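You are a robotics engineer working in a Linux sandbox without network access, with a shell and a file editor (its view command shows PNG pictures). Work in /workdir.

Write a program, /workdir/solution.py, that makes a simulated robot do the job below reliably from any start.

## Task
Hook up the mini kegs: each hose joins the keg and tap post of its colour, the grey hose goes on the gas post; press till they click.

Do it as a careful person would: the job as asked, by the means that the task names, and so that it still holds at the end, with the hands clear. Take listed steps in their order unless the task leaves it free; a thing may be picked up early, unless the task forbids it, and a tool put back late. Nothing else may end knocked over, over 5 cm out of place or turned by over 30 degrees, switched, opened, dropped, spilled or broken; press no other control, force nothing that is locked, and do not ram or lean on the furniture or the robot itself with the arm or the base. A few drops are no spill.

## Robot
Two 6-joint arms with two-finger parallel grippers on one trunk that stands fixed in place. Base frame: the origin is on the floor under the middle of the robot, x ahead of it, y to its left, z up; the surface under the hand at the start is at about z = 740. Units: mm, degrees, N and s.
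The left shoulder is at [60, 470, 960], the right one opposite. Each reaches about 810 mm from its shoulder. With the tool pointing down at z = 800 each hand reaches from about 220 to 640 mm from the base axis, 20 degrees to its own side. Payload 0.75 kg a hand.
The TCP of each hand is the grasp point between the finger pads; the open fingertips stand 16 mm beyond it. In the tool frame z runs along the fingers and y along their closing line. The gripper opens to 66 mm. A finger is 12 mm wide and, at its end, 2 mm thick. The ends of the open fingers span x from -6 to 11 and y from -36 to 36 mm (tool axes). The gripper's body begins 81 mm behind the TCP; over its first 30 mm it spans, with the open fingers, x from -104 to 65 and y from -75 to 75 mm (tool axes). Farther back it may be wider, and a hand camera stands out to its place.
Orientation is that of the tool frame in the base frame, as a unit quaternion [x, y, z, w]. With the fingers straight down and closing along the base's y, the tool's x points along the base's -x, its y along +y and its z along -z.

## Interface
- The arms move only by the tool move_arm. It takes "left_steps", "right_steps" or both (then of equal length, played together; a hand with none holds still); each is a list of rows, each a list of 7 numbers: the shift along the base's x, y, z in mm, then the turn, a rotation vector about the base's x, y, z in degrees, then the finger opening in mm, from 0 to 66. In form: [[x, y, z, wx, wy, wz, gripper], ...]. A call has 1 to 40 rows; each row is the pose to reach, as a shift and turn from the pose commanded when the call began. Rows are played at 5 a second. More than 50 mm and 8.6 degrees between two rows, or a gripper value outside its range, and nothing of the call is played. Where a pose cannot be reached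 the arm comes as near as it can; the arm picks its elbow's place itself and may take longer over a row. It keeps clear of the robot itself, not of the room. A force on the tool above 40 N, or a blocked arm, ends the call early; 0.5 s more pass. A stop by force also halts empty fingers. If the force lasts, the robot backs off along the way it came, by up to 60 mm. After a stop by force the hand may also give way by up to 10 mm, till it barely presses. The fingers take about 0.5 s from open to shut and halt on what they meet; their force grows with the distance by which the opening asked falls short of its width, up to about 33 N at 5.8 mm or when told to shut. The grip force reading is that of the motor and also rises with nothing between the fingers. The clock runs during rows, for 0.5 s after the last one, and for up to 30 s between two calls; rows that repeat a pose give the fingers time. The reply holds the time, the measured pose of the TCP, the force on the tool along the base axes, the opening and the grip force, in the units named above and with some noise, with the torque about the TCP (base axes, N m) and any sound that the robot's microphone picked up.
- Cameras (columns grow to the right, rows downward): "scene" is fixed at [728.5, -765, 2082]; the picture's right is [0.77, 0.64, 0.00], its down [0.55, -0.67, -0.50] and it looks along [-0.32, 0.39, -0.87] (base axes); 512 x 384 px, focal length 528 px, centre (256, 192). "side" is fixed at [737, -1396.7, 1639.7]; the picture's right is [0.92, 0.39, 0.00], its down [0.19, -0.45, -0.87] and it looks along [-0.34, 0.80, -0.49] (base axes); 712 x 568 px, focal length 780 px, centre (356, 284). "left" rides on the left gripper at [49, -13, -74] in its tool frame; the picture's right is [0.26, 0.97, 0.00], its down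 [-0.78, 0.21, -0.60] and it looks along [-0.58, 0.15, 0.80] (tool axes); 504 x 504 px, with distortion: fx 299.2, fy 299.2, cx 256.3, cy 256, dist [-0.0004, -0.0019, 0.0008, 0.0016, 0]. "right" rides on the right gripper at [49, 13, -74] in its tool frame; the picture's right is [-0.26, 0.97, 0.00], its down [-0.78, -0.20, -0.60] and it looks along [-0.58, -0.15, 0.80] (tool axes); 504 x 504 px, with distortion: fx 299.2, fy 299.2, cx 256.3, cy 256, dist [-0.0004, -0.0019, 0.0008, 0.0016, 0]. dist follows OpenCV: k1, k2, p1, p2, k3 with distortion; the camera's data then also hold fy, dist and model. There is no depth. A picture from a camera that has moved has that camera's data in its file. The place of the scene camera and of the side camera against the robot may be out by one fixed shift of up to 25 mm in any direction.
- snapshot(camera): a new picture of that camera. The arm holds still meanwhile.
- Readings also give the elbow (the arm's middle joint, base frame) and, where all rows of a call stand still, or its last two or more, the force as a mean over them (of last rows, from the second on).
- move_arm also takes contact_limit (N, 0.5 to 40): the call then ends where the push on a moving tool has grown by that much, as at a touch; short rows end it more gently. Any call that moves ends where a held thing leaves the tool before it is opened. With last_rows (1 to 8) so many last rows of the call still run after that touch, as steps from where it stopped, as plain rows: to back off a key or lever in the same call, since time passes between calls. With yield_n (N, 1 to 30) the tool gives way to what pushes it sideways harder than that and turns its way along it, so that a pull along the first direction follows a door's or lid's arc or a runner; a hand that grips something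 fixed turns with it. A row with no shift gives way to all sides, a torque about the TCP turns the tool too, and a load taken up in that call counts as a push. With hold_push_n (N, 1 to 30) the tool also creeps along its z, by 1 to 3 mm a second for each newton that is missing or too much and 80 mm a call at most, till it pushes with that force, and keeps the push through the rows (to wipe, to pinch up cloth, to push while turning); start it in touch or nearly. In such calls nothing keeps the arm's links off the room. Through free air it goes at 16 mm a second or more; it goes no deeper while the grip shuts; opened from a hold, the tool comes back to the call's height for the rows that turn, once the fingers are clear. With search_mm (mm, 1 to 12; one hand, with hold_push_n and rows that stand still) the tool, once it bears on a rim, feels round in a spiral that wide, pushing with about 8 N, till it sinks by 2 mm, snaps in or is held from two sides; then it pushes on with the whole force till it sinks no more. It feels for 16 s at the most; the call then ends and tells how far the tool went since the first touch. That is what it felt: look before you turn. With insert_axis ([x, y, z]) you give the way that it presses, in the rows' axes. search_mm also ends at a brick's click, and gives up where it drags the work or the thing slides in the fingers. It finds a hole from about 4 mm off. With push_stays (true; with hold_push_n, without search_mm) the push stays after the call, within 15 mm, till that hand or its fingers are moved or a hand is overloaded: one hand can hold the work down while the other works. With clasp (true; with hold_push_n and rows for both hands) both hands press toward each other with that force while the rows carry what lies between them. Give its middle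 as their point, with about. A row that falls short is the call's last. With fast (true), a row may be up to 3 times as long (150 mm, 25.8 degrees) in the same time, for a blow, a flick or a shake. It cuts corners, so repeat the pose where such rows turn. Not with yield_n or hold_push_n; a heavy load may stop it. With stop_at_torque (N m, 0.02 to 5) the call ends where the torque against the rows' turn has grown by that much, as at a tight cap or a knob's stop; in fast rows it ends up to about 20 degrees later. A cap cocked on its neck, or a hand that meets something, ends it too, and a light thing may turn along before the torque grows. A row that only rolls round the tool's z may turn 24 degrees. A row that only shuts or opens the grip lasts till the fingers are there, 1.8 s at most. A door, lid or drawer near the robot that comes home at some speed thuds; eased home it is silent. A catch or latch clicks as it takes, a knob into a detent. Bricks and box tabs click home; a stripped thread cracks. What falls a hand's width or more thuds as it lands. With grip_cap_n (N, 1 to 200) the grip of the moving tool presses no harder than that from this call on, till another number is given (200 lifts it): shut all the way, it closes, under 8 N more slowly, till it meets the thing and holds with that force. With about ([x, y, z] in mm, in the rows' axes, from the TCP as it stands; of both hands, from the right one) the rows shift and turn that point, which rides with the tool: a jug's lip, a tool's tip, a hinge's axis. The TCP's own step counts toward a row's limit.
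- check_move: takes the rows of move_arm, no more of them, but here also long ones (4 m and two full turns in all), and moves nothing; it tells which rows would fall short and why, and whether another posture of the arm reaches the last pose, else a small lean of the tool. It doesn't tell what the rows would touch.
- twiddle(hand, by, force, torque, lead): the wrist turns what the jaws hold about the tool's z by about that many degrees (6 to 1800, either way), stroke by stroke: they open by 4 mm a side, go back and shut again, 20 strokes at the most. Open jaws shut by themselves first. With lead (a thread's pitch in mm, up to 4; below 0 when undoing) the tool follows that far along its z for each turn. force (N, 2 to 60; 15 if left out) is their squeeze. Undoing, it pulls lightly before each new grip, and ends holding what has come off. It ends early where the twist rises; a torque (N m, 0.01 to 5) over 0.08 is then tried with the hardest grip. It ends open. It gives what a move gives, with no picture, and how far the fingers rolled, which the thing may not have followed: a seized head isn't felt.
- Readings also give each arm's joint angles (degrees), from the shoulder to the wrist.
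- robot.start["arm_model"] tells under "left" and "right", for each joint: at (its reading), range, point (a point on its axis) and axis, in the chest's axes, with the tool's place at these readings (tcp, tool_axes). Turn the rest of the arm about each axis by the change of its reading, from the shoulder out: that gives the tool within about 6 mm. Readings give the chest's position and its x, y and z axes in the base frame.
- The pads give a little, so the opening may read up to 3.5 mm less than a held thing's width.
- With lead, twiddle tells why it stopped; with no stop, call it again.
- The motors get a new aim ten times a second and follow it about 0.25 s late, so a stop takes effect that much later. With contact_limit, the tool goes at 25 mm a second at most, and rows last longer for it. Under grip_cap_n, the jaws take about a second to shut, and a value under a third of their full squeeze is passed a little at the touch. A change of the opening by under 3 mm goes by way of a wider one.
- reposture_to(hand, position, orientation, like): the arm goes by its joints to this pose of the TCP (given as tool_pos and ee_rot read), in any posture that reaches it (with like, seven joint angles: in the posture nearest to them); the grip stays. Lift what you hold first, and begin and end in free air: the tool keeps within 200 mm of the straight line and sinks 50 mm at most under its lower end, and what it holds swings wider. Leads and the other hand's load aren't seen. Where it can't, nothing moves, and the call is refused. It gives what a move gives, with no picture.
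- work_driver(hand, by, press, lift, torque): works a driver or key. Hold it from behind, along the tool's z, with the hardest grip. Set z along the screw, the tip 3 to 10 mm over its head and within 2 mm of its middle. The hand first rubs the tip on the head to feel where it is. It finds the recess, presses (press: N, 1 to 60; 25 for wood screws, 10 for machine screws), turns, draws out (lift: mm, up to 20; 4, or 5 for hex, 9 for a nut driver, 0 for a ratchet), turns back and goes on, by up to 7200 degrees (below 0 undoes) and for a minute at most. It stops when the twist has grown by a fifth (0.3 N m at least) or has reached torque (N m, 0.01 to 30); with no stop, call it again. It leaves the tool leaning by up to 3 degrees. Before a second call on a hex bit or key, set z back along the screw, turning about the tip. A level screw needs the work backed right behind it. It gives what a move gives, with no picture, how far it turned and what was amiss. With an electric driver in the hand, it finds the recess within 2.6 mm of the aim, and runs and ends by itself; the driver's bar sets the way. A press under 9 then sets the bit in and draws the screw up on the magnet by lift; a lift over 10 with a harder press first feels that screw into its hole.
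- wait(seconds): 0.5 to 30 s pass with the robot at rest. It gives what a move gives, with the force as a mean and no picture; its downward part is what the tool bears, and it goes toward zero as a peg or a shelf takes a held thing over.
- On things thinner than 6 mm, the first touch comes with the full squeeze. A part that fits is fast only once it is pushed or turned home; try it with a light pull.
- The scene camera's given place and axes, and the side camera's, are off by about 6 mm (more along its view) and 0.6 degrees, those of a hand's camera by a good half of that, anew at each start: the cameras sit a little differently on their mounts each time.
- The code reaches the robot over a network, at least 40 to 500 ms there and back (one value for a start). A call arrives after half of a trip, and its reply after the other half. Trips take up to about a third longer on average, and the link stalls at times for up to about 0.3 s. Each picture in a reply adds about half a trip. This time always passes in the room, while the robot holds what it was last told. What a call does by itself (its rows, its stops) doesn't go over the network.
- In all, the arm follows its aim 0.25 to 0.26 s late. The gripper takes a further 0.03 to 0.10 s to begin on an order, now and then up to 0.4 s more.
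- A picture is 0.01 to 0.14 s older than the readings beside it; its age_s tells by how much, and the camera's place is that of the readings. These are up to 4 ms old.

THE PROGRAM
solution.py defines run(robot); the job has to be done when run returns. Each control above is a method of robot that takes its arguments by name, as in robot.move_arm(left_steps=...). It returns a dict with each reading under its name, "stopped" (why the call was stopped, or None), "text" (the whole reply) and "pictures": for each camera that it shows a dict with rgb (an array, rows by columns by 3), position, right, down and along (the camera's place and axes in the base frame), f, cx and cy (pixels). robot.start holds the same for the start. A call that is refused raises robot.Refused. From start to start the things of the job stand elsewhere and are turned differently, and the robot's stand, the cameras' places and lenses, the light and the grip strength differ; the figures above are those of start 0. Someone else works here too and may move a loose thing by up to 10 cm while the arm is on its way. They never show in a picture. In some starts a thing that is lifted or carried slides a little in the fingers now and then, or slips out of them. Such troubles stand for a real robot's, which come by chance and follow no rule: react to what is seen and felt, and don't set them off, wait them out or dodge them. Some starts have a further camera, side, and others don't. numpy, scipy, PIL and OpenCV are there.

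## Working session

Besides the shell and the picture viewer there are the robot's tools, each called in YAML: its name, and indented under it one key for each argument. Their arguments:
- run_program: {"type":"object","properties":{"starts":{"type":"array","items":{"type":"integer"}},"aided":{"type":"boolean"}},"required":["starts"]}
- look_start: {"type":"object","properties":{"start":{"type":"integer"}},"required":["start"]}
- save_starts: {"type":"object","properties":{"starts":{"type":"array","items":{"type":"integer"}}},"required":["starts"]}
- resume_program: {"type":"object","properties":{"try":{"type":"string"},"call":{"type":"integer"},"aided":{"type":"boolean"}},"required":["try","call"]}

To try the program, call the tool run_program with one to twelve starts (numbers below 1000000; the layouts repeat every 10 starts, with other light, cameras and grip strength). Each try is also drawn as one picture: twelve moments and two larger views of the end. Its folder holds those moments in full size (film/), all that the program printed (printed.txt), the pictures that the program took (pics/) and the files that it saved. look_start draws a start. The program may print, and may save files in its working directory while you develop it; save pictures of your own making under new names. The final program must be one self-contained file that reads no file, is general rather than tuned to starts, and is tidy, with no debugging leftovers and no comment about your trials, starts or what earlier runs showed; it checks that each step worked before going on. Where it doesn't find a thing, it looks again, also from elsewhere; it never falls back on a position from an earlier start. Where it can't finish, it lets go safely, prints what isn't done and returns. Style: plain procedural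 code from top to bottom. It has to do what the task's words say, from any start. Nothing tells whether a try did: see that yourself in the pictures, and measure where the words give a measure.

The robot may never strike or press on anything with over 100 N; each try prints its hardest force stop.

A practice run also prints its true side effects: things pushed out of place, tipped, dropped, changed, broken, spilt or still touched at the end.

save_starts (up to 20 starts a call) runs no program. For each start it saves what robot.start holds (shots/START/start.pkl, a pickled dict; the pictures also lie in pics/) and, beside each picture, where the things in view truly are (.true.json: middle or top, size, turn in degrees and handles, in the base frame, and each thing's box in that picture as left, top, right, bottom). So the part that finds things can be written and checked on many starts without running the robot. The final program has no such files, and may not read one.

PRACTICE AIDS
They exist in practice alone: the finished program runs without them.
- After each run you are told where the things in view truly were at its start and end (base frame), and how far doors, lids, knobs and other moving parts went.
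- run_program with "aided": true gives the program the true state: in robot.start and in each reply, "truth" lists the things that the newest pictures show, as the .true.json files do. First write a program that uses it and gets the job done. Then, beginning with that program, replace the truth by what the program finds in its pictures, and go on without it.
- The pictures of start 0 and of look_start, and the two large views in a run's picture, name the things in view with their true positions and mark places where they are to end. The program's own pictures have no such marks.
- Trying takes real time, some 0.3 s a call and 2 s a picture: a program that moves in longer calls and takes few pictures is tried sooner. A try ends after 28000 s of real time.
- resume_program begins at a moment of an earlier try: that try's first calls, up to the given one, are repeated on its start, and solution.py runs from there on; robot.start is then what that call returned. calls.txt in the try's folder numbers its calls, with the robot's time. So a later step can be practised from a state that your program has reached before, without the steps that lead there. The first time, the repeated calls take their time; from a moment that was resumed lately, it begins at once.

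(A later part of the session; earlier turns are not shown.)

```bash
cd /workdir && cat src/p6_act.py | head -380
```

```text
# ---------------------------------------------------------------- moving about

PARK = (320, 440, 1020, 0, 0)
SAFE_HEIGHT = TABLE + 245


def leg_cost(arm, first, last, held, around):
    """The cost of a move by the joints: its length, and how far it nears things, sweeps low, or stretches or wraps a held hose."""
    floor = TABLE + 110 if held else SAFE_HEIGHT - 15
    tips = FINGERS[::2] if held is None else np.concatenate([FINGERS[::2], rims(held['place'], held['axis'], COLLAR)[::6]])
    joints = np.linspace(first, last, 2 + int(np.abs(last - first).max() / 5))
    poses = [forward(arm, q + arm['error'][:6]) for q in joints]
    shapes = [np.concatenate([arm_points(arm, q, pose)[::2], pose[0] + tips @ pose[1].T]) for q, pose in zip(joints, poses)]
    cost, stretch = np.abs(last - first).max() / 150, 0.0
    for k, ((place, axes), points) in enumerate(zip(poses[1:], shapes[1:])):
        room, step = min(clearance(points, around['solids']), points[:, 2].min() - TABLE), place - poses[k][0]
        cost += (np.linalg.norm(step) + 10) / 300 * (1 + 60 * ramp(room, 28, -10) ** 2) + 5 * (room < 0)
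        cost += np.linalg.norm(step[:2]) / 40 * ramp(place[2], floor, floor - 90)
        cost += sum(np.linalg.norm(step) / 40 * ramp(np.linalg.norm(place - spot), 110, 30) for spot in around['snags'])
        if held and len(around['curtains']):
            cost += np.max(np.linalg.norm((points - shapes[k])[:, :2], axis=1) * (clearances(points, around['curtains']) < 0)) / 60
        if held:
            cost += abs(step[2]) / 200 + 2 * ramp(axes[2] @ held['barb'], 0.2, 0.7) * ramp(axes[2, 2], -0.85, -0.6)
            stretch = max([stretch] + [np.linalg.norm(place + 35 * axes @ held['barb'] - end) for end in around['ends']])
    return cost + 4 * ramp(stretch, 500, 700)


def lifted(arm, pose, height):
    """Joints for a pose raised to a height, and drawn in as far as the arm needs for that."""
    inward = unit((arm['shoulder'] - pose[0]) * LEVEL)
    for back in range(0, 200, 30):
        q = joints_for(arm, (pose[0] + max(height - pose[0][2], 0) * UP + back * inward, pose[1]))
        if q is not None:
            return q
    return None


def route(work, arm, goal, held):
    """The joint angles through which a hand gets to a true pose by the clearest of a few ways."""
    last, ahead = joints_for(arm, goal), row_axes(work['posts'])[:, 0]
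    around = dict(solids=obstacles(work), curtains=curtains(work), snags=work['snags'][-3:], ends=other_ends(work, held) if held else [])

    def cost(first, last):
        return leg_cost(arm, first, last, held, around)

    def stops(pose):
        low = pose[0][2] + 45 if held else SAFE_HEIGHT
        front = (pose[0] - ahead * np.clip(pose[0][0] - 330, 0, 80), pose[1])
        ways = [(pose, low), (pose, SAFE_HEIGHT + 65), (front, pose[0][2] if held else low), (front, SAFE_HEIGHT + 65)]
        if held and low < SAFE_HEIGHT - 70:
            ways.append((pose, SAFE_HEIGHT - 30))
        if held and pose[1][2, 2] > -0.75:
            ways.append(((front[0], pose[1] @ rot_y(0.8 * heading(-pose[1][2, ::-2]))), pose[0][2] + 30))
        return [q for way in ways if (q := lifted(arm, *way)) is not None]

    outs = [(0.0, [])] + [(0.3 + cost(arm['joints'], q), [q]) for q in stops(tool_pose(arm))]
    ins = [(0.0, [])] + [(0.3 + cost(q, last), [q]) for q in stops(goal)]
    best = (np.inf, [])
    for known, out, into in sorted([(a + b, out, into) for a, out in outs for b, into in ins], key=lambda way: way[0]):
        if known < best[0]:
            best = min(best, (known + cost((out or [arm['joints']])[0], (into or [last])[0]), out + into), key=lambda way: way[0])
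    return best[1] + [last]


def back_out(work, arm, path):
    """Go back slowly along a path from where the hand was stopped, which undoes what it has run into."""
    place, axes = arm['read']
    reached = np.argmin([np.linalg.norm(pose[0] - place) + 3 * np.linalg.norm(turn_vector(pose[1] @ axes.T)) for pose in path])
    way = [arm['command']]
    for pose in path[max(reached - 1, 0)::-1]:
        way += straight(way[-1], pose, 13.0)
    play(work['robot'], work['arms'], {arm['hand']: way[1:]})


def is_stuck(work):
    return any(arm['stops'] > 9 for arm in work['arms'].values())


def travel(work, arm, goal, held=None, may_shed=True):
    """Take a hand to a true pose; tells whether it got there."""
    if is_stuck(work) or joints_for(arm, goal) is None:
        return False
    if np.linalg.norm(arm['command'][0] - arm['read'][0]) > 30:
        arm['command'] = arm['read']
    path = [arm['command']] + by_joints(arm, route(work, arm, goal, held), 25.0 if held else 36.0)
    stopped = play(work['robot'], work['arms'], {arm['hand']: path[1:]})['stopped']
    if not stopped:
        arm.update(stops=max(arm['stops'] - 0.1, 0), snags=0)
        return np.linalg.norm(tool_pose(arm)[0] - goal[0]) < 35
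    if 'force' in stopped or 'blocked' in stopped:
        arm.update(stops=arm['stops'] + 1, snags=arm['snags'] + 1)
        work['snags'].append(tool_pose(arm)[0])
        back_out(work, arm, path)
        if may_shed and arm['snags'] > 1 and not holds(arm):
            shed_hose(work, arm)
    return False


def make_room(work, arm=None):
    """Park every empty hand but the one that is to work."""
    for other in work['arms'].values():
        if other is not arm and not holds(other) and np.linalg.norm(tool_pose(other)[0] - mirrored(other, *PARK)[0]) > 60:
            travel(work, other, mirrored(other, *PARK))


def shed_hose(work, arm):
    """Tip each end of a snagged hand's rail down in turn, so that a hose that has caught on it slides off."""
    spot = np.array([work['posts']['tap', 'red'][0] - 140, tool_pose(arm)[0][1], TABLE + 180])
    for tip in (-75, 75, 0):
        poses = [(spot, leaning(azimuth, 0) @ turn([tip, 0, 0])) for azimuth in range(0, 360, 20)]
        ways = [(cost + np.abs(joints_for(arm, pose) - arm['joints']).max() / 60, pose) for pose in poses
                if (cost := pose_cost(arm, pose, obstacles(work))) < np.inf]
        if ways and travel(work, arm, min(ways, key=lambda way: way[0])[1], may_shed=False):
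            for change in (-40, 40, -40, 40):
                shift(work, arm, change * tool_pose(arm)[1][:, 0], 40.0)
    arm['snags'] = 0


def settle(work, arm, goal, within, tries):
    """Steer till the tool is within a level and a vertical distance of a pose; returns how far it is off."""
    for _ in range(tries):
        reply = steer(work['robot'], work['arms'], arm, goal)
        miss = goal[0] - tool_pose(arm)[0]
        if reply is None or reply['stopped']:
            return np.inf
        if np.linalg.norm(miss[:2]) < within[0] and abs(miss[2]) < within[1]:
            break
    return np.linalg.norm(miss)


def shift(work, arm, change, step=20.0):
    goal = (arm['command'][0] + change, arm['command'][1])
    return play(work['robot'], work['arms'], {arm['hand']: straight(arm['command'], goal, step)})


def set_grip(work, arm, opening):
    arm['grip'] = opening
    return play(work['robot'], work['arms'], {arm['hand']: [arm['command']] * 3})


def let_go(work, arm):
    """Open the fingers and draw them clear."""
    set_grip(work, arm, OPENING)
    back = (arm['command'][0] + draw_back(tool_pose(arm)), arm['command'][1])
    play(work['robot'], work['arms'], {arm['hand']: straight(arm['command'], back, 20.0) + straight(back, retreat(back, 70), 20.0)})


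def holds(arm):
    return arm['grip'] == 0 and arm['opening'] > 17


# ---------------------------------------------------------------- keeping track of the plugs

def loose_counts(work):
    counts = {colour: sum(key[1] == colour and key not in work['seated'] for key in work['posts']) for colour in COLOURS}
    return {colour: count for colour, count in counts.items() if count}


def take_stock(work, views, y_range=(-640, 640), heights=(16, 44)):
    """Bring the list of loose plugs up to date; those that the views cannot show, or show no better, stay as they were."""
    counts, known = loose_counts(work), work['plugs']
    solids = np.concatenate([work['fixed'], *map(plug_solids, work['seated'].values())])
    found = [next((other for other in known if other['colour'] == plug['colour'] and gap(plug, other) < 6), {}) | plug | dict(fresh=False)
             for plug in find_plugs(views, counts, solids, y_range, heights)
             if not any(other['fresh'] and gap(plug, other) < 25 and other['merit'] > plug['merit'] - 0.1 for other in known)]
    kept = [plug for plug in known if all(gap(plug, other) > 25 for other in found if len(other['views']) > 1)
            and (plug['fresh'] or len(seeing(views, middle(plug))) < 2 or not y_range[0] + 30 < plug['place'][1] < y_range[1] - 30)]
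    work['plugs'] = []
    for colour, count in counts.items():
        new, old = ([plug for plug in plugs if plug['colour'] == colour] for plugs in (found, kept))
        old.sort(key=lambda plug: -min([gap(plug, other) for other in new], default=0))
        sure = [plug for plug in new if len(plug['views']) > 1 and plug['merit'] > 0.25]
        unsure = [plug for plug in new if all(gap(plug, other) > 45 for other in sure + old)]
        work['plugs'] += (sure + old + unsure)[:count]


def expect(work, plug, left):
    """Note where to look for a plug that has been moved."""
    work['plugs'] = [other for other in work['plugs'] if other is not plug]
    work['plugs'].append(dict(colour=plug['colour'], place=left['place'], axis=left['axis'], barb=left['barb'], views=[], fresh=False))


def trace_hoses(work, views, plugs):
    """Note how the hoses run at some plugs that the views show well."""
    maps = [hose_maps(view, [*plugs, *work['plugs'], *work['seated'].values()]) for view in views]
    for plug in plugs:
        hose = follow_hose(views, maps, plug['colour'], barb_end(plug), work['fixed'], 240)
        plug.update(hose=hose, lead=bearings(plug, hose)[:11][-1], cloud=hose_cloud(views, maps, middle(plug), work['fixed']), fresh=True)


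def view_from(work, arm, camera, spot):
    """A picture of a spot from a given place, if possible with its width along the row; None if the hand cannot get there."""
    ways = []
    for azimuth in range(0, 360, 30):
        axes = leaning(azimuth, 10)
        axes = turn(np.degrees(np.cross(unit(axes @ arm['mount'][1] @ [0, -0.42, 1]), unit(spot - camera)))) @ axes
        pose = (camera - axes @ arm['mount'][0], axes)
        cost = pose_cost(arm, pose, obstacles(work))
        if cost < 3:
            cost += np.abs(joints_for(arm, pose) - arm['joints']).max() / 120 + 4 * (1 + axes[2, 2]) + 2 * abs(axes[0, 1])
            ways.append((cost, pose))
    if ways and travel(work, arm, min(ways, key=lambda way: way[0])[1]):
        return look(work['robot'], arm)
    return None


def views_around(work, spot):
    """Pictures of a spot from three sides, by the nearer hand."""
    arm = nearer_arm(work, spot)
    make_room(work, arm)
    arm['grip'] = 66.0
    front, row = max(spot[0] - 140, 235), max(place[0] for place in work['posts'].values())
    back, side = min(front + 190, max(row, spot[0] + 50) - 25), np.sign(tool_pose(arm)[0][1] - spot[1] + 1e-6)
    height, views = max(SAFE_HEIGHT + 65, spot[2] + 160), []
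    for x, y in ((back, 120 * side), (front, 0), (back, -120 * side)):
        for share in (1.0, 0.7, 0.4):
            view = view_from(work, arm, np.array([spot[0] + share * (x - spot[0]), spot[1] + share * y, height]), spot)
            if view:
                views.append(view)
                break
    return views


def inspect(work, plug):
    """Take a close look at the place of a plug, and at the hoses around it."""
    spot = middle(plug)
    views = views_around(work, spot)
    work['plugs'] = [other for other in work['plugs'] if other is not plug]
    if views:
        take_stock(work, views, (spot[1] - 170, spot[1] + 170), np.arange(16, max(spot[2] - TABLE + 40, 45), 28))
        found = [other for other in work['plugs'] if set(map(id, other['views'])) & set(map(id, views))]
        trace_hoses(work, views, [other for other in found if gap(other, plug) < 70 or 'hose' not in other])
        for other in found:
            other['fresh'] = gap(other, plug) < 70


def search(work):
    """Look over the whole table again, also for plugs that hang or lie on something; returns the pictures."""
    make_room(work)
    for arm in work['arms'].values():
        arm['grip'] = 66.0
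    views = survey(work['robot'], work['arms'])
    for key in [key for key in work['posts'] if key not in work['seated']]:
        check_post(work, key, views)
    take_stock(work, views, heights=(16, 44, 72, 100, 128))
    return views


def strays(work, views):
    """Stand-ins for plugs that do not show, each where its hose goes out of sight when traced from the other end."""
    known, axes = [*work['plugs'], *work['seated'].values()], row_axes(work['posts'])
    for colour, count in loose_counts(work).items():
        if sum(plug['colour'] == colour for plug in work['plugs']) == count:
            continue
        starts = [(barb_end(plug), HOSE_LENGTH) for plug in known if plug['colour'] == colour]
        if colour == 'grey':
            outlet = work['posts']['tap', 'grey'] * LEVEL + TABLE * UP + axes @ [-8, -112, 155]
            starts, views = [((outlet, axes @ [-0.6, 0, -0.8]), GAS_HOSE_LENGTH)], views + views_around(work, outlet + axes @ [-30, 10, -70])
        for start, length in starts:
            hose = follow_hose(views, [hose_maps(view, known) for view in views], colour, start, work['fixed'], length)[::-1]
            yield dict(colour=colour, place=hose[0] - 22 * UP, axis=UP, hose=hose, hidden=max(length - 6 * len(hose), 0), views=views)


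# ---------------------------------------------------------------- taking a plug and pressing it home

# The force of each push on a plug's cap, and how far it is swayed from its usual side.
CAP_PUSHES = [(10, 0), (16, 0), (20, 0), (22, 0), (22, 70), (23, -70), (24, 0), (24, 140), (25, -140), (25, 0)]


def take(work, job):
    """Close the fingers on a plug; returns how it sits in the hand, or None if the hand has come away empty."""
    arm, plug, grasp = job['arm'], job['plug'], job['grasp']
    make_room(work, arm)
    for other in work['plugs']:
        other['fresh'] = False
    arm['grip'] = OPENING
    if not travel(work, arm, retreat(job['pose'], 62)):
        return None
    view = look(work['robot'], arm)
    place, axis, quality = fit_plug([view], plug['colour'], plug['place'], plug['axis'], (9, 9, 1.5, 3, 3), 6.0)
    if quality < 0.45:
        return None
    barb = find_barb([view], plug['colour'], place, axis)[0]
    if angle_between(barb, plug['barb']) > 14:
        barb = unit(plug['barb'] - (plug['barb'] @ axis) * axis)
    pose, held = grasp_pose(dict(plug, place=place, axis=axis, barb=barb), grasp)
    there = settle(work, arm, retreat(pose, 32), (2, 5), 3) < 8 and settle(work, arm, pose, (1.5, 1.2), 4) < 4
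    if there and arm['opening'] < OPENING + 3:
        reached = tool_pose(arm)
        set_grip(work, arm, 0.0)
        if abs(arm['opening'] - held['width']) < 2.5:
            return job['held'] | held | dict(place=held['place'] + reached[1].T @ (pose[0] - reached[0]) * [1, 0, 1])
    let_go(work, arm)
    return None


def leave(work, arm, held, plug):
    """Let go of a plug that is not on its post, and note where to look for it."""
    left = in_room(held, tool_pose(arm))
    if holds(arm):
        let_go(work, arm)
    else:
        left.update(place=left['place'] * LEVEL + TABLE * UP, axis=UP)
    expect(work, plug, left)


def put_down(work, arm, held, plug, key):
    """Bring a held plug down onto an open part of the table; returns how it then sits in the hand."""
    spots = free_spots(work, plug, key)
    for attempt in range(4):
        spot = spots[attempt][1]
        pose = best_stand(work, arm, held, plug, key, spots[attempt:])[1] or (spot + 45 * UP, leaning(heading(spot - arm['shoulder']), 0))
        there = travel(work, arm, (pose[0] + 50 * UP, pose[1]), held)
        if not holds(arm):
            return held
        before, held = held, fit_in_hand(look(work['robot'], arm), held) or held
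        if there and angle_between(before['axis'], held['axis']) < 7 or arm['snags'] > 2:
            break
    place, axes = (pose[0] + 50 * UP, pose[1]) if there else tool_pose(arm)
    points = place + np.vstack([FINGERS, HAND, *(rims(held['place'], held['axis'], part) for part in (COLLAR, BODY))]) @ axes.T
    drop = points[:, 2].min() - TABLE
    drop = next((down for down in np.arange(0, drop, 5) if clearance(points - down * UP, work['fixed']) < 2), drop)
    settle(work, arm, (place - (drop - 12) * UP, axes), (3, 4), 2)
    settle(work, arm, (place - drop * UP, axes), (3, 1.5), 2)
    return held


def slide(work, arm, change):
    """Move a held plug just over the table."""
    place, axes = tool_pose(arm)
    for goal in (place + 3 * UP, place + change / 2 + 3 * UP, place + change + 3 * UP, place + change):
        if not holds(arm) or settle(work, arm, (goal, axes), (5, 2), 2) == np.inf:
            break


def draw_hose(work, arm, place):
    """Move a held hose to a place in short steps; where it snags, stop and ease off."""
    for step in straight(tool_pose(arm), (place, tool_pose(arm)[1]), 20.0):
        if settle(work, arm, step, (99, 99), 1) > 12:
            shift(work, arm, tool_pose(arm)[0] - step[0])
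            return


def fetch(work, job):
    """Lift a plug by its hose and lay it on the open table."""
    arm, pose = job['arm'], job['pose']
    make_room(work, arm)
    work['fetched'].append(job['key'])
    work['failed'].append(pose)
    for other in work['plugs']:
        other['fresh'] = False
    arm['grip'] = OPENING
    if not travel(work, arm, retreat(pose, 62)):
        return
    if settle(work, arm, retreat(pose, 32), (2, 5), 3) < 8 and settle(work, arm, (pose[0] - UP, pose[1]), (2, 1.2), 3) < 8:
        if set_grip(work, arm, 0.0)['stopped']:
            settle(work, arm, (pose[0] + 2 * UP, pose[1]), (2, 1.2), 2)
            set_grip(work, arm, 0.0)
    if 1.5 < arm['opening'] < 13:
        draw_hose(work, arm, pose[0] * LEVEL + job['top'] * UP)
        draw_hose(work, arm, job['last'] * LEVEL + tool_pose(arm)[0][2] * UP)
        last = tool_pose(arm)[0] * LEVEL + job['last'][2] * UP
        if pose_cost(arm, (last, pose[1]), obstacles(work, job['plug'])) < np.inf:
            draw_hose(work, arm, last)
        expect(work, job['plug'], dict(place=(last + job['dangle']) * LEVEL + TABLE * UP, axis=UP, barb=pose[1][:, 1]))
    let_go(work, arm)


def sag_of(arm):
    """How far the joints' commands lead them through the arm's own weight."""
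    return inverse(arm, arm['command']) - inverse(arm, arm['read']) - arm['slack']


def push(work, arm, point, sag, force):
    """Bear on a point with a force, following where the plug has led the hand; tells whether that went smoothly."""
    bend = deflection(arm, point, force)
    pose = forward(arm, inverse(arm, arm['read']) + sag + bend + np.clip(3 * bend, -SLACK, SLACK))
    return not play(work['robot'], work['arms'], {arm['hand']: straight(arm['command'], pose, 9.0)})['stopped']
```

```bash
cd /workdir && tail -n +381 src/p6_act.py
```

```text
def press(work, arm, pose, post):
    """Lower a held plug that hovers over its post onto it, and press; tells whether the hand got far enough down."""
    def offset():
        return tool_pose(arm)[0] - pose[0]

    def lower(distance):
        steer(work['robot'], work['arms'], arm, (tool_pose(arm)[0] - distance * UP, tool_pose(arm)[1]), 5.0)

    steer(work['robot'], work['arms'], arm, (pose[0] + 22 * UP, pose[1]), 5.0)
    sag = sag_of(arm)
    steer(work['robot'], work['arms'], arm, (pose[0] + 8 * UP, pose[1]), 5.0)
    if offset()[2] > 15:
        lower(6)
    if offset()[2] > 15:
        return False
    lower(offset()[2] - 1)
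    for force in (7, 12, 17, 21):
        if (arm['clicked'] or not holds(arm) or not push(work, arm, post + 10 * UP, sag, -force * UP)
                or not -2.5 < offset()[2] < 12.5 or np.linalg.norm(offset()[:2]) > 7):
            break
    push(work, arm, post + 10 * UP, sag, np.zeros(3))
    return offset()[2] < 11


def bear_on_cap(work, arm, pose, top, barb):
    """Press with fingertips that stand just over a cap. The hose tips a plug towards its barb: push against that, and sway."""
    sag = sag_of(arm)
    steer(work['robot'], work['arms'], arm, (pose[0] - 4 * UP, pose[1]), 5.0)
    for step, (force, sway) in enumerate(CAP_PUSHES):
        miss = (pose[0] - tool_pose(arm)[0]) * LEVEL
        side = miss + min(0.1 * (step + 1), 0.35) * force * towards(heading(-barb) + sway)
        side /= max(1, np.linalg.norm(side) / (0.42 * force))
        if arm['clicked'] or np.linalg.norm(miss) > 7 or not push(work, arm, top, sag, side - force * UP):
            break
    push(work, arm, top, sag, np.zeros(3))


def press_cap(work, plug, rise):
    """Press a plug that stands about `rise` too high on its post home with the shut fingertips; tells whether it clicked."""
    def pose_on(top, azimuth, lean):
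        return top - leaning(azimuth, lean) @ [3.2 + 5 * np.sign(lean), 0, 16], leaning(azimuth, lean)

    solids, ways = obstacles(work), []
    for arm in work['arms'].values():
        arm['clicked'] = False
        for way in [(azimuth, lean) for azimuth in range(0, 360, 15) for lean in (-10, 10, 25, 40)]:
            pose = pose_on(plug['place'] + CAP[1] * UP, *way)
            if (cost := pose_cost(arm, pose, solids)) < np.inf:
                ways.append((cost + abs(way[1]) / 30 + np.abs(joints_for(arm, pose) - arm['joints']).max() / 150, arm, way, pose))
    for _, arm, way, pose in sorted(ways, key=lambda way: way[0])[:8:7]:
        make_room(work, arm)
        arm['grip'] = OPENING
        if not travel(work, arm, retreat(pose, 45)):
            continue
        settle(work, arm, (pose[0] + 22 * (UP + unit(pose[1][:, 0] * LEVEL)), pose[1]), (6, 6), 2)
        place, axis, quality = fit_plug([look(work['robot'], arm)], plug['colour'], plug['place'] + rise * UP, UP, (9, 9, 3, 6, 6), 6.0)
        if quality < 0.33:
            continue
        top = place + CAP[1] * axis - 2.5 * plug['barb'] * LEVEL
        pose = pose_on(top, *way)
        set_grip(work, arm, 0.0)
        if settle(work, arm, (pose[0] + 8 * UP, pose[1]), (1.2, 3), 4) < 5:
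            bear_on_cap(work, arm, pose, top, plug['barb'])
        shift(work, arm, 40 * UP)
        set_grip(work, arm, OPENING)
        if any(arm['clicked'] for arm in work['arms'].values()):
            return True
    return False


def sight_post(work, arm, held, key, pose):
    """Hover near a post with its plug; returns how the plug sits in the hand and where the post is, or None."""
    post, back = work['posts'][key], unit(pose[1][:, 0] * LEVEL)
    high, low = (pose[0] + 58 * UP - 10 * back, pose[1]), (pose[0] + 34 * UP + 18 * back, pose[1])
    if not travel(work, arm, retreat(pose, 60) if joints_for(arm, high) is None else high, held):
        return None
    for closer in (False, True):
        if not holds(arm) or closer and settle(work, arm, low, (4, 4), 2) == np.inf:
            return None
        view = look(work['robot'], arm)
        seen = fit_in_hand(view, held)
        if seen is None and by_collar(held):
            return None
        held = seen or held
        carried = in_room(held, view['tool'])
        covers = [rims(carried['place'], carried['axis'], part, 1.5) for part in (COLLAR, BODY)]
        place, quality = fit_post([view], key[1], post, (5, 5, 2), 5.0, covers)
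        if quality > 0.5 or angle_between(carried['axis'], UP) > 15:
            return held, place if quality > 0.5 else post
    return held, post


def stands_on(plug, post):
    return plug['place'][2] - post[2] < 11 and gap(plug, dict(place=post + 5 * UP, axis=UP)) < 11 and angle_between(plug['axis'], UP) < 13


def connect(work, arm, held, key):
    """Carry a held plug to its post and press it on; returns the hold, and whether the plug is on."""
    nudges = [0.0, -3.5, 3.5]
    for _ in range(6):
        cost, azimuth = best_seat(work, arm, held, key, {})
        if cost == np.inf or not holds(arm) or not nudges or arm['snags'] > 1:
            break
        sighted = sight_post(work, arm, held, key, upright_pose(held, work['posts'][key], azimuth))
        if sighted is None:
            continue
        held, post = sighted
        carried = in_room(held, tool_pose(arm))
        target = post + nudges[0] * unit(np.cross(tool_pose(arm)[1][:, 1], UP))
        pose = upright_pose(held, target, heading(carried['barb']))
        if angle_between(carried['axis'], UP) > 15 or pose_cost(arm, pose, without_post(obstacles(work), post)) == np.inf:
            continue
        if settle(work, arm, (pose[0] + 30 * UP, pose[1]), (1.0, 4), 5) > 6 or not holds(arm):
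            continue
        if press(work, arm, pose, target):
            seen = fit_in_hand(look(work['robot'], arm), held) if holds(arm) and not arm['clicked'] else None
            if seen is None or stands_on(in_room(seen, tool_pose(arm)), post):
                return seen or held, True
            held = seen
        nudges = nudges[1:]
        settle(work, arm, (pose[0] + 40 * UP, pose[1]), (5, 12), 2)
    return held, False


def finish(work, job, held):
    """Lift a plug that the fingers hold, and take it to its post or, failing that, to a better place."""
    arm, plug, key, on = job['arm'], job['plug'], job['key'], False
    shift(work, arm, 65 * UP)
    arm['clicked'] = False
    if holds(arm):
        held = fit_in_hand(look(work['robot'], arm), held) or held
    if holds(arm) and job['kind'] == 'seat':
        held, on = connect(work, arm, held, key)
        work['refused'] += [key] * (holds(arm) and not on)
    if on:
        left, post = in_room(held, tool_pose(arm)), work['posts'][key]
        plug = work['seated'][key] = dict(left, place=post, axis=UP)
        let_go(work, arm)
        plug['clicked'] = arm['clicked'] or press_cap(work, plug, np.clip(left['place'][2] - post[2], 3, 9))
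        if not plug['clicked']:
            check_post(work, key, views_around(work, middle(plug)))
        return
    if holds(arm):
        held = put_down(work, arm, held, plug, key)
        work['stood'].append(key)
    leave(work, arm, held, plug)


def twist(work, arm, angle):
    place, axes = arm['command']
    path = [(place, rot_z(part) @ axes) for part in np.linspace(0, angle, 21)[1:]]
    play(work['robot'], work['arms'], {arm['hand']: path})


def tug(work, holder, puller, way, angle):
    """Twist a plug to and fro and pull at the hose that is wedged in it, till that stays slack; tells whether it does."""
    pulls, reach = [], 0
    twist(work, holder, angle)
    while len(pulls) < 34 and reach < 200:
        if shift(work, puller, 10 * way, 5.0)['stopped'] or not holds(holder) or not holds(puller):
            return False
        pulls.append(-puller['force'] @ way)
        taut, reach = np.array(pulls) - np.mean(pulls[:2]), reach + 10
        if taut[-1] > 12:
            angle, reach = -angle, reach - 40
            shift(work, puller, -40 * way)
            twist(work, holder, angle)
        elif taut.max() > 3.5 and taut[-4:].max() < 1.5 and reach > 90:
            break
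    shift(work, puller, -50 * way)
    return taut[-4:].max() < 3.5


def wrench(work, job, held):
    """Free a held plug of the hose that is wedged in it, with the other hand holding that hose by its far plug."""
    arm, anchor, way = job['arm'], job['anchor'], job['way']
    work['wrenched'].append(job['key'])
    far_end = take(work, anchor)
    if far_end is None:
        leave(work, arm, held, job['plug'])
        expect(work, anchor['plug'], anchor['plug'])
        return
    work['plugs'] = [other for other in work['plugs'] if other is not anchor['plug']]
    shift(work, arm, 45 * way + 8 * UP, 8.0)
    shift(work, anchor['arm'], 65 * UP)
    free = tug(work, arm, anchor['arm'], way, job['angle'])
    expect(work, job['caught'], dict(job['caught'], place=job['plug']['place'] + 110 * way))
    finish(work, anchor, far_end)
    make_room(work, arm)
    finish(work, dict(job, kind='seat' if free else 'stand'), held)


def do_job(work, job):
    if job['kind'] == 'fetch':
        fetch(work, job)
        return
    held = take(work, job)
    if held is None:
        work['failed'].append(job['pose'])
        return
    work['plugs'] = [other for other in work['plugs'] if other is not job['plug']]
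    if job['kind'] == 'slide':
        slide(work, job['arm'], job['change'])
        work['slid'].append(job['key'])
        leave(work, job['arm'], held, job['plug'])
    elif job['kind'] == 'wrench':
        wrench(work, job, held)
    else:
        finish(work, job, held)


def check_post(work, key, views):
    """A plug that has come off its post counts as loose again, as does one that will not click and sits badly or has failed before."""
    post = work['posts'][key]
    views = seeing(views, post + 22 * UP)
    if len(views) < 2:
        return
    plug, before = plug_on(views, key[1], post), work['seated'].pop(key, {})
    if plug['merit'] < (0.12 if before else 0.27):
        return
    rise, clicked = plug['place'][2] - post[2], before.get('clicked', False)
    work['seated'][key] = dict(plug, place=post, axis=UP, checked=True)
    if not clicked or rise > 3:
        clicked = press_cap(work, work['seated'][key], max(rise, 3)) or (clicked and rise < 5)
    work['seated'][key]['clicked'] = clicked
    if not clicked and (rise > 2.5 or plug['merit'] < 0.3 or angle_between(plug['axis'], UP) > 5 or 'checked' in before):
        del work['seated'][key]
        work['plugs'].append(plug)
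        work['refused'].append(key)
        trace_hoses(work, views, [plug])


def check_posts(work, keys):
    views = []
    for arm in work['arms'].values():
        arm['popped'] = False
    for key in sorted(keys, key=lambda key: work['posts'][key][1]):
        post = work['posts'][key]
        if len(seeing(views, post + 22 * UP, 310)) < 3:
            views = views_around(work, post + 22 * UP)
        check_post(work, key, views)


# ---------------------------------------------------------------- the job

def get_ready(robot):
    """Calibrate the arms and find the posts and plugs; None if that fails even after a second look."""
    arms, views = {hand: make_arm(robot.start, hand) for hand in HANDS}, []
    for _ in range(2):
        views += survey(robot, arms)
        posts = find_posts(views) if calibrate(arms, views) else {}
        if len(posts) == 7:
            work = dict(robot=robot, arms=arms, posts=posts, fixed=fixed_solids(posts), plugs=[], seated={},
                        snags=[], failed=[], stood=[], slid=[], wrenched=[], fetched=[], refused=[])
            take_stock(work, views)
            return work
    return None


def connect_all(work, overview):
    """Do one job after the other till no plug is left that a hand can do anything with."""
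    given_up, jobs, looks, stalled = len(work['posts']), 0, 0, False
    for _ in range(100):
        missing = sum(loose_counts(work).values()) - len(work['plugs'])
        unseen = [plug for plug in work['plugs'] if 'hose' not in plug]
        if is_stuck(work) or jobs > 22:
            return
        if any(arm['popped'] for arm in work['arms'].values()):
            check_posts(work, work['seated'])
        elif unseen:
            inspect(work, unseen[0])
        elif missing > given_up:
            overview, given_up = search(work), len(work['posts'])
        elif missing and overview:
            job = next((job for plug in strays(work, overview) if (job := plan_fetch(work, plug, 32.0))), None)
            overview = None
            if job:
                fetch(work, job)
                given_up = missing - 1
        elif (job := plan_wrench(work) or plan_slide(work) or choose_job(work)) is None:
            if stalled or not work['plugs']:
                return
            # No hand gets at the plugs that are left: treat them as strays, which are drawn out by their hoses.
            overview, given_up, stalled, work['plugs'] = search(work), len(work['posts']), True, []
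        elif not job['plug']['fresh'] and looks < 6:
            inspect(work, job['plug'])
            looks += 1
        else:
            do_job(work, job)
            overview, given_up, jobs, looks, stalled = None, missing, jobs + 1, 0, False


def run(robot):
    work = get_ready(robot)
    if work is None:
        print('Nothing is hooked up: the posts were not found.')
        return
    for attempt in range(3):
        connect_all(work, search(work) if attempt else None)
        check_posts(work, work['posts'])
        if not loose_counts(work) or is_stuck(work):
            break
    make_room(work)
    faults = [f"{colour} {kind}: {'no click heard' if (kind, colour) in work['seated'] else 'not hooked up'}"
              for kind, colour in work['posts'] if not work['seated'].get((kind, colour), {}).get('clicked')]
    print('; '.join(faults) or 'All plugs have clicked home.')
```

```bash
cd /workdir && cat src/p2_calib.py src/p3_find.py
```

```text
# ---------------------------------------------------------------- pictures and calibration

# Survey poses of the left hand (x, y, z, azimuth, lean); the right hand's are their mirror image.
SURVEY = [(330, 20, 1000, 0, 0), (320, 130, 950, -25, -10), (300, 280, 950, 5, -15), (330, 430, 990, 20, -10),
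          (430, 440, 1000, -75, 0), (450, 320, 1015, -5, 35), (400, 250, 1000, 65, 10), (460, 270, 1015, -50, 25),
          (450, 190, 1015, 20, 8), (440, 100, 1015, -35, 15)]
WOOD = np.array([170.0, 131.0, 86.0])


def look(robot, arm):
    """An undistorted picture from a hand's camera, with the read tool pose at which it was taken."""
    picture = robot.snapshot(camera=arm['hand'])['pictures'][arm['hand']]
    lens = np.array([[picture['f'], 0, picture['cx']], [0, picture.get('fy', picture['f']), picture['cy']], [0, 0, 1]])
    rgb = cv2.undistort(np.ascontiguousarray(picture['rgb']), lens, np.array(picture.get('dist', [0.0] * 5)))
    axes = picture_axes(picture) @ arm['mount'][1].T
    view = dict(hand=arm['hand'], rgb=rgb, focal=np.diag(lens)[:2], centre=lens[:2, 2], joints=arm['joints'],
                read=(picture['position'] - axes @ arm['mount'][0], axes), opening=arm['opening'])
    place_view(arm, view)
    return view


def camera_pose(arm, view, error):
    """True tool pose and true camera pose of a view, for given joint offsets and mount errors."""
    place, axes = corrected(arm, view['read'], view['joints'], error)
    return (place, axes), (place + axes @ (arm['mount'][0] + error[9:]), axes @ turn(error[6:9]) @ arm['mount'][1])


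def place_view(arm, view):
    view['tool'], view['camera'] = camera_pose(arm, view, arm['error'])
    view['gain'] = arm['gain']


def project(view, points, camera=None):
    """Pixels of points; what is behind the camera lands far outside the picture."""
    place, axes = camera or view['camera']
    local = (points - place) @ axes
    return np.where(local[..., 2:] > 5, local[..., :2] / np.maximum(local[..., 2:], 5), -9) * view['focal'] + view['centre']


def rays(view, pixels, camera=None):
    flat = (pixels - view['centre']) / view['focal']
    return np.concatenate([flat, np.ones_like(flat[..., :1])], -1) @ (camera or view['camera'])[1].T


def on_level(view, pixels, height, camera=None):
    """Where the lines of sight through pixels meet a level plane."""
    place, along = (camera or view['camera'])[0], rays(view, pixels, camera)
    return place + along * (height - place[2]) / np.minimum(along[..., 2:], -1e-3)


def sample(image, pixels):
    """Interpolated values of an image at an array of pixels; zero outside."""
    flat = pixels.reshape(-1, 2).astype(np.float32)
    padded = np.concatenate([flat, np.zeros((-len(flat) % 1024, 2), np.float32)]).reshape(-1, 1024, 2)
    values = cv2.remap(image, padded, None, cv2.INTER_LINEAR)
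    return values.reshape(-1, *image.shape[2:])[:len(flat)].reshape(*pixels.shape[:-1], *image.shape[2:])


def level_grid(x_range, y_range, height, step):
    x, y = np.meshgrid(np.arange(*x_range, step), np.arange(*y_range, step), indexing='ij')
    return np.stack([x, y, np.full(x.shape, height)], -1).astype(np.float32)


def grain_features(view):
    """Features of the table's grain, found in the picture as it would look from straight above."""
    y = view['camera'][0][1]
    pixels = project(view, level_grid((220, 720), (y - 330, y + 330), TABLE, 1.0)).astype(np.float32)
    top = np.log(cv2.GaussianBlur(sample(view['rgb'], pixels), (0, 0), 0.8).astype(np.float32) + 4)
    light, tint = top.mean(2), top[..., :2] - top[..., 1:]
    lit = light > np.percentile(light, 95) - 0.8
    mask = lit & (np.linalg.norm(tint - np.median(tint[lit], axis=0), axis=2) < 0.22)
    mask = cv2.erode(cv2.morphologyEx(mask.astype(np.uint8), cv2.MORPH_CLOSE, np.ones((3, 3))), np.ones((9, 9)))
    smooth = cv2.GaussianBlur(light * mask, (0, 0), 7) / (cv2.GaussianBlur(mask.astype(np.float32), (0, 0), 7) + 1e-4)
    grain = np.clip(128 + 1500 * cv2.GaussianBlur((light - smooth) * mask, (0, 0), 0.7), 0, 255).astype(np.uint8)
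    keys, codes = cv2.SIFT_create(1500, contrastThreshold=0.02).detectAndCompute(grain, cv2.erode(mask, np.ones((7, 7))))
    if len(keys) < 20:
        return None
    found = sample(pixels, np.array([key.pt for key in keys])).astype(float)
    return found, on_level(view, found, TABLE)[:, :2], codes


def match_grain(first, second):
    """Pixels in two views that show the same spots of the table."""
    if first is None or second is None:
        return None
    gaps = 2 * 512.0 ** 2 - 2 * first[2] @ second[2].T
    gaps[np.abs(first[1][:, None, 1] - second[1][None, :, 1]) > 130] = 1e9
    best = np.argpartition(gaps, 1, axis=1)[:, :2]
    near = np.take_along_axis(gaps, best, 1)
    a = np.flatnonzero((near[:, 0] < 0.64 * near[:, 1]) & (near[:, 0] <= gaps.min(0)[best[:, 0]]))
    b = best[a, 0]
    if len(a) < 12:
        return None
    plane, agree = cv2.findHomography(first[1][a], second[1][b], cv2.RANSAC, 1.5)
    if plane is None or agree.sum() < 12:
        return None
    keep = np.flatnonzero(agree)
    stretch = np.linalg.lstsq(np.c_[first[1][a[keep]], np.ones(len(keep))], second[1][b[keep]], rcond=None)[0][:2]
    if np.abs(stretch - np.eye(2)).max() > 0.45:
        return None
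    keep = keep[::1 + len(keep) // 50]
    return first[0][a[keep]], second[0][b[keep]]


def robust_fit(residuals, guess, spread, scales, begin=None, step=1e-2):
    """Gauss-Newton fit of values that lie within about `spread` of `guess`, with outliers beyond `scales` muted."""
    values = (guess if begin is None else begin).copy()
    for scale in scales:
        base = residuals(values)
        slope = np.array([residuals(values + step * e) - base for e in np.eye(len(values))]).T / step
        weighted = slope.T / (1 + (base / scale) ** 2)
        values -= np.linalg.solve(weighted @ slope + np.diag(spread ** -2.0),
                                  weighted @ base + (values - guess) / spread ** 2)
    return values


def finger_corners(side, opening, length):
    """Corners of a finger's end in the tool frame: [tip, back][far inner, near inner, near outer, far outer]."""
    corners = np.array([[(-1.7 - 0.349 * back, 0.1 + 0.094 * back, 16 - back), (8.2 + 0.199 * back, 0.1 + 0.094 * back, 16 - back),
                         (8.2 + 0.199 * back, 1.85 + 0.444 * back, 16 - back), (-1.7 - 0.349 * back, 1.85 + 0.444 * back, 16 - back)]
                        for back in (0, length)])
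    return (corners + [0, opening / 2, 0]) * [1, side, 1]


def finger_lines(arm, view, error):
    """The six straight edges of the fingers' outline in the picture: a point, the run and the normal of each."""
    corners = np.array([finger_corners(side, view['opening'], 30) for side in (-1, 1)])
    ends = project(view, corners[:, [[0, 1], [0, 0], [0, 1]], [[2, 2], [0, 1], [0, 0]]].reshape(6, 2, 3),
                   (arm['mount'][0] + error[9:], turn(error[6:9]) @ arm['mount'][1]))
    run = ends[:, 1:] - ends[:, :1]
    return ends[:, :1], run, unit(run[..., ::-1] * [1, -1])


def fit_mount(arm, views):
    """Errors of the camera's mount, from the dark fingers that stand at the same place in all views."""
    picture = np.percentile([view['rgb'].max(2) for view in views], 70, axis=0).astype(np.float32)
    error, spread = np.zeros(12), np.array([1] * 6 + [0.4] * 3 + [5] * 3)
    for reach in (30, 20, 8, 4):
        first, run, normal = finger_lines(arm, views[0], error)
        points, steps = first + run * np.linspace(0.3, 0.8, 8)[:, None], np.arange(-reach, reach + 0.1, 0.5)
        profile = sample(picture, points[:, :, None] + normal[:, :, None] * steps[:, None])
        slope = np.abs(profile[..., 4:] - profile[..., :-4])
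        weight = np.maximum(slope - 0.6 * slope.max(-1, keepdims=True), 1e-6)
        edges = points + normal * (weight @ steps[2:-2] / weight.sum(-1))[..., None]

        def residuals(trial):
            first, _, normal = finger_lines(arm, views[0], trial)
            return 3 * np.sum((edges - first) * normal, -1).ravel()

        error = robust_fit(residuals, np.zeros(12), spread, [3 * reach, reach, reach / 2], error)
    return error if np.median(np.abs(residuals(error))) < 1.5 else None


def colour_gain(views):
    """The factors that give the table's wood its usual colour in a camera's pictures."""
    wood = np.concatenate([sample(view['rgb'], project(view, level_grid((240, 430), (-500, 500), TABLE, 9))).reshape(-1, 3) for view in views])
    gain = WOOD / np.median(wood[wood[:, 0] > 0.5 * np.percentile(wood[:, 0], 90)], axis=0)
    return np.clip(gain, 0.7 * gain[1], 1.4 * gain[1])


def calibrate(arms, views):
    """Fit both arms' joint offsets and camera mounts so that all views agree on the table's grain."""
    features = [grain_features(view) for view in views]
    pairs = [(a, b, match_grain(features[a], features[b])) for a in range(len(views)) for b in range(a)]
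    pairs = [pair for pair in pairs if pair[2] is not None]
    if any(sum(views[a]['hand'] == views[b]['hand'] == hand for a, b, _ in pairs) < 8 for hand in HANDS):
        return False

    def residuals(values):
        errors = dict(zip(HANDS, values.reshape(2, 12)))
        cameras = [camera_pose(arms[view['hand']], view, errors[view['hand']])[1] for view in views]
        return np.concatenate([project(views[b], on_level(views[a], seen[0], TABLE, cameras[a]), cameras[b]) - seen[1]
                               for a, b, seen in pairs]).ravel()

    mounts = [fit_mount(arms[hand], [view for view in views if view['hand'] == hand]) for hand in HANDS]
    if any(mount is None for mount in mounts):
        return False
    spread = np.tile([0.7, 0.5, 0.5, 3, 3, 3, 0.02, 0.02, 0.02, 0.05, 0.05, 0.05], 2)
    values = robust_fit(residuals, np.concatenate(mounts), spread, [100, 40, 15, 6, 3, 1.5, 1, 1])
    for hand, error in zip(HANDS, values.reshape(2, 12)):
        arms[hand]['error'] = error
        arms[hand]['gain'] = colour_gain([view for view in views if view['hand'] == hand])
    for view in views:
        place_view(arms[view['hand']], view)
    return np.median(np.abs(residuals(values))) < 1.0


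def mirrored(arm, x, y, z, azimuth, lean):
    side = np.sign(arm['shoulder'][1])
    return np.array([x, side * y, z], float), leaning(side * azimuth, lean)


def survey(robot, arms):
    """Pictures of the whole table by both hands, which keep out of step so as to stay apart."""
    views = []
    for k in range(len(SURVEY)):
        spots = dict(left=SURVEY[k], right=SURVEY[(k + 4) % len(SURVEY)])
        play(robot, arms, {hand: by_joints(arm, [joints_for(arm, mirrored(arm, *spots[hand]))]) for hand, arm in arms.items()})
        views += [look(robot, arm) for arm in arms.values()]
    return views


# ---------------------------------------------------------------- finding posts and plugs

COLOURS = ('red', 'yellow', 'blue', 'grey')
# Parts as (foot, top, radius) along the axis: a plug from its mouth, a post from the top of its ring.
COLLAR, BODY, CAP = (0.0, 13.0, 14.2), (13.0, 42.5, 11.5), (42.5, 45.0, 9.0)
RING, NIPPLE = (-4.0, 0.0, 13.0), (0.0, 20.0, 6.6)
BARB_HEIGHT = 32.0
PAD = np.array([3.0, 0.0, 10.0])  # where the fingers bear best, in the tool frame


def colour_maps(view):
    """How well each pixel fits each of the COLOURS, and whether it is clear of the fingers."""
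    if 'maps' not in view:
        raw = cv2.GaussianBlur(view['rgb'].astype(np.float32), (0, 0), 0.6)
        rgb, bleached = raw * view['gain'].astype(np.float32), ramp(raw[..., 0], 240, 253)
        hue, saturation, value = cv2.split(cv2.cvtColor(rgb / 255, cv2.COLOR_RGB2HSV))
        warm, golden = cv2.split(-np.diff(np.log(rgb + 4), axis=2))
        lit = ramp(value, 0.12, 0.22)
        red = ramp(np.abs(wrap(hue - 355)), 24, 14) * ramp(saturation, 0.2, 0.38) * lit
        blue = ramp(np.abs(hue - 219), 26, 15) * ramp(saturation, 0.13, 0.27) * lit
        yellow = ramp(golden - 1.6 * warm, 0.06, 0.18) * ramp(golden - 0.2 * bleached, 0.22, 0.38) * ramp(warm, -0.15, -0.05) * lit
        grey = ramp(saturation, 0.28, 0.14) * ramp(value, 0.26, 0.38) * ramp(value, 0.85, 0.73) * (1 - blue) * (1 - red)
        clear = np.ones(hue.shape, np.uint8)
        for side in (-1, 1):
            corners = project(view, finger_corners(side, view['opening'], 70).reshape(8, 3) @ view['tool'][1].T + view['tool'][0])
            cv2.fillConvexPoly(clear, cv2.convexHull(corners.astype(np.int32)), 0)
        clear = cv2.erode(clear, np.ones((7, 7)), borderValue=0)
        view['maps'] = np.array([red, yellow, blue, grey], np.float32) * clear
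        view['clear'] = clear.astype(np.float32)
    return view['maps'], view['clear']


def disc(width):
    return cv2.getStructuringElement(cv2.MORPH_ELLIPSE, (width, width))


def annulus(inner, outer, step):
    reach = np.arange(-int(outer / step) - 1, int(outer / step) + 2) * step
    radius = np.hypot(*np.meshgrid(reach, reach))
    shape = ramp(outer - radius, -step / 2, step / 2) * ramp(radius - inner, -step / 2, step / 2)
    return (shape / shape.sum()).astype(np.float32)


def level_colours(views, grid):
    """Mean colour fit at the points of a level grid, over the views that look down on them."""
    total, weights = 0.0, 0.15
    for view in views:
        maps, clear = colour_maps(view)
        pixels, sight = project(view, grid), view['camera'][0] - grid
        distance = np.linalg.norm(sight, axis=-1)
        weight = (ramp(sight[..., 2] / distance, 0.35, 0.8) * np.minimum(1, 280 / distance) ** 2).astype(np.float32)
        total = total + sample(cv2.merge(list(maps)), pixels) * weight[..., None]
        weights = weights + sample(clear, pixels) * weight
    return total / weights[..., None]


def round_spots(layers, inner, outer, step):
    """How much each place looks like a filled ring of these radii with nothing of its colour around it."""
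    return (cv2.filter2D(layers, -1, annulus(inner, outer, step))
            - cv2.filter2D(layers, -1, annulus(outer + 2.5, outer + 7, step)))


def across(axis):
    x, y, z = axis
    first = unit(np.array([y, -x, 0] if abs(z) < 0.7 else [0, z, -y]))
    return first, np.array([[0, -z, y], [z, 0, -x], [-y, x, 0]]) @ first


def rims(place, axis, part, margin=0.0):
    """Points on both end circles of a cylindrical part."""
    first, second = across(axis)
    angles = np.linspace(0, 2 * np.pi, 60, endpoint=False)[:, None]
    circle = (part[2] + margin) * (np.cos(angles) * first + np.sin(angles) * second)
    return np.concatenate([place + axis * part[0] + circle, place + axis * part[1] + circle])


def outline_edges(view, colour, place, axis, part, hiders, reach):
    """Outward normals of a coloured part's outline, and how far along each the picture has its edge."""
    angles = np.linspace(0, 2 * np.pi, 48, endpoint=False)
    normals = np.stack([np.cos(angles), np.sin(angles)], 1)
    corners = project(view, rims(place, axis, part))
    points = corners[np.argmax(normals @ corners.T, 1)]
    steps = np.arange(-reach - 3, reach + 3.1, 0.5)
    lines = points[:, None] + normals[:, None] * steps[:, None]
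    maps, clear = colour_maps(view)
    usable = sample(clear, lines)[:, [len(steps) // 2 - 6, len(steps) // 2 + 6]].min(1) > 0.99
    for hider in hiders:
        hull = cv2.convexHull(project(view, hider).astype(np.float32))
        usable &= np.array([cv2.pointPolygonTest(hull, tuple(map(float, p)), False) < 0 for p in points])
    sideways = normals[:, None, ::-1] * [1, -1]
    profile = sum(sample(view['rgb'], lines + k * sideways).astype(float) for k in (-1, 0, 1)) / 3
    fit = sample(maps[COLOURS.index(colour)], lines)
    slope = np.linalg.norm(profile[:, 8:-4] - profile[:, 4:-8], axis=2)
    drop = np.maximum(fit[:, 1:-11], fit[:, 3:-9]) * (1.08 - np.minimum(fit[:, 11:-1], fit[:, 9:-3]))
    peak = np.zeros(slope.shape, bool)
    peak[:, 1:-1] = (slope[:, 1:-1] >= slope[:, :-2]) & (slope[:, 1:-1] > slope[:, 2:])
    merit = peak * np.minimum(slope, 45) * drop * np.exp(-0.5 * (steps[6:-6] / reach) ** 2)
    best, row = np.clip(np.argmax(merit, 1), 1, slope.shape[1] - 2), np.arange(len(points))
    before, at, after = slope[row, best - 1], slope[row, best], slope[row, best + 1]
    offset = steps[6:-6][best] + 0.25 * (before - after) / np.minimum(before - 2 * at + after, -1e-6)
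    found = usable & (merit[row, best] > 5)
    return normals[found], (np.sum(normals * points, 1) + offset)[found], usable.sum()


def fit_outlines(views, colour, place, axis, parts, hiders, spread, reach=4.0):
    """Move and tip a round thing till the outlines of its coloured parts lie on the pictures' edges.

    `spread` says how far it may be off (three shifts, two tilts), `hiders(view, place, axis, part)` gives the
    solids that may cover a part. Returns its place, its axis and the share of the visible outline that fits.
    """
    first, second = across(axis)
    values, edges = np.zeros(5), []

    def moved(trial):
        tipped = unit(axis + np.radians(trial[3]) * first + np.radians(trial[4]) * second)
        return place + trial[:3] + 22 * (axis - tipped), tipped

    def residuals(trial):
        corners = {part: rims(*moved(trial), part) for part in parts}
        return np.concatenate([np.zeros(1)] + [(np.max(normals @ project(view, corners[part]).T, 1) - seen) / max(1, zoom / 2)
                                               for view, part, zoom, normals, seen, _ in edges])

    for width in (reach, reach / 2, 0.8, 0.5):
        now, edges = moved(values), []
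        for view in views:
            zoom = view['focal'][0] / np.linalg.norm(now[0] - view['camera'][0])
            edges += [(view, part, zoom, *outline_edges(view, colour, *now, part, hiders(view, *now, part), round(1.5 + width * zoom)))
                      for part in parts]
        values = robust_fit(residuals, np.zeros(5), np.array(spread) / 3, [2 + 2 * width, 1 + width, 0.5 + width / 2], values)
    visible = sum(edge[-1] for edge in edges)
    return *moved(values), (np.sum(np.abs(residuals(values)) < 1.5) - 1) / max(visible, 20)


def seeing(views, point, farthest=420.0):
    """The views that show a point clear of the fingers, from near enough."""
    return [view for view in views if np.linalg.norm(view['camera'][0] - point) < farthest
            and sample(colour_maps(view)[1], project(view, point[None]))[0] > 0.9]


def fit_post(views, colour, place, spread=(6, 6, 6), reach=4.0, covers=()):
    place, _, quality = fit_outlines(seeing(views, place), colour, place, UP, [RING],
                                     lambda view, p, a, part: [rims(p, a, NIPPLE, 1.0), *covers], (*spread, 1e-3, 1e-3), reach)
    return place, quality


def find_posts(views):
    """The top middle of each post's ring, by (kind, colour). All posts stand in one row; the kegs' are the high ones."""
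    heights = np.arange(TABLE + 58, TABLE + 200, 4.0)
    grids = np.array([level_grid((440, 660), (-560, 560), height, 2.5) for height in heights])
    spots = np.array([round_spots(level_colours(views, grid), 6, 13, 2.5) for grid in grids])
    posts = {}
    for kind, colours in (('keg', ('red', 'blue', 'yellow')), ('tap', ('red', 'blue', 'yellow', 'grey'))):
        for colour in colours:
            zone = (grids[..., 2] > TABLE + 130) == (kind == 'keg')
            for (other, _), place in posts.items():
                zone &= np.linalg.norm(grids[..., :2] - place[:2], axis=-1) > 40
                zone &= (np.abs(grids[..., 2] - place[2]) < 10) | (other != kind)
            if len(posts) > 1:
                first, second = list(posts.values())[:2]
                zone &= np.abs((grids - first) @ unit(np.cross(second - first, UP))) < 12
                zone &= np.min([np.abs(grids[..., 1] - place[1]) for place in posts.values()], axis=0) < 240
            left = spots[..., COLOURS.index(colour)] * zone
            for _ in range(4):
                spot, likeness = grids[np.unravel_index(np.argmax(left), left.shape)].astype(float), left.max()
                place, quality = fit_post(views, colour, spot)
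                if likeness > 0.1 and quality > 0.35:
                    posts[kind, colour] = place
                    break
                left[np.linalg.norm(grids - spot, axis=-1) < 20] = 0
    return posts
```

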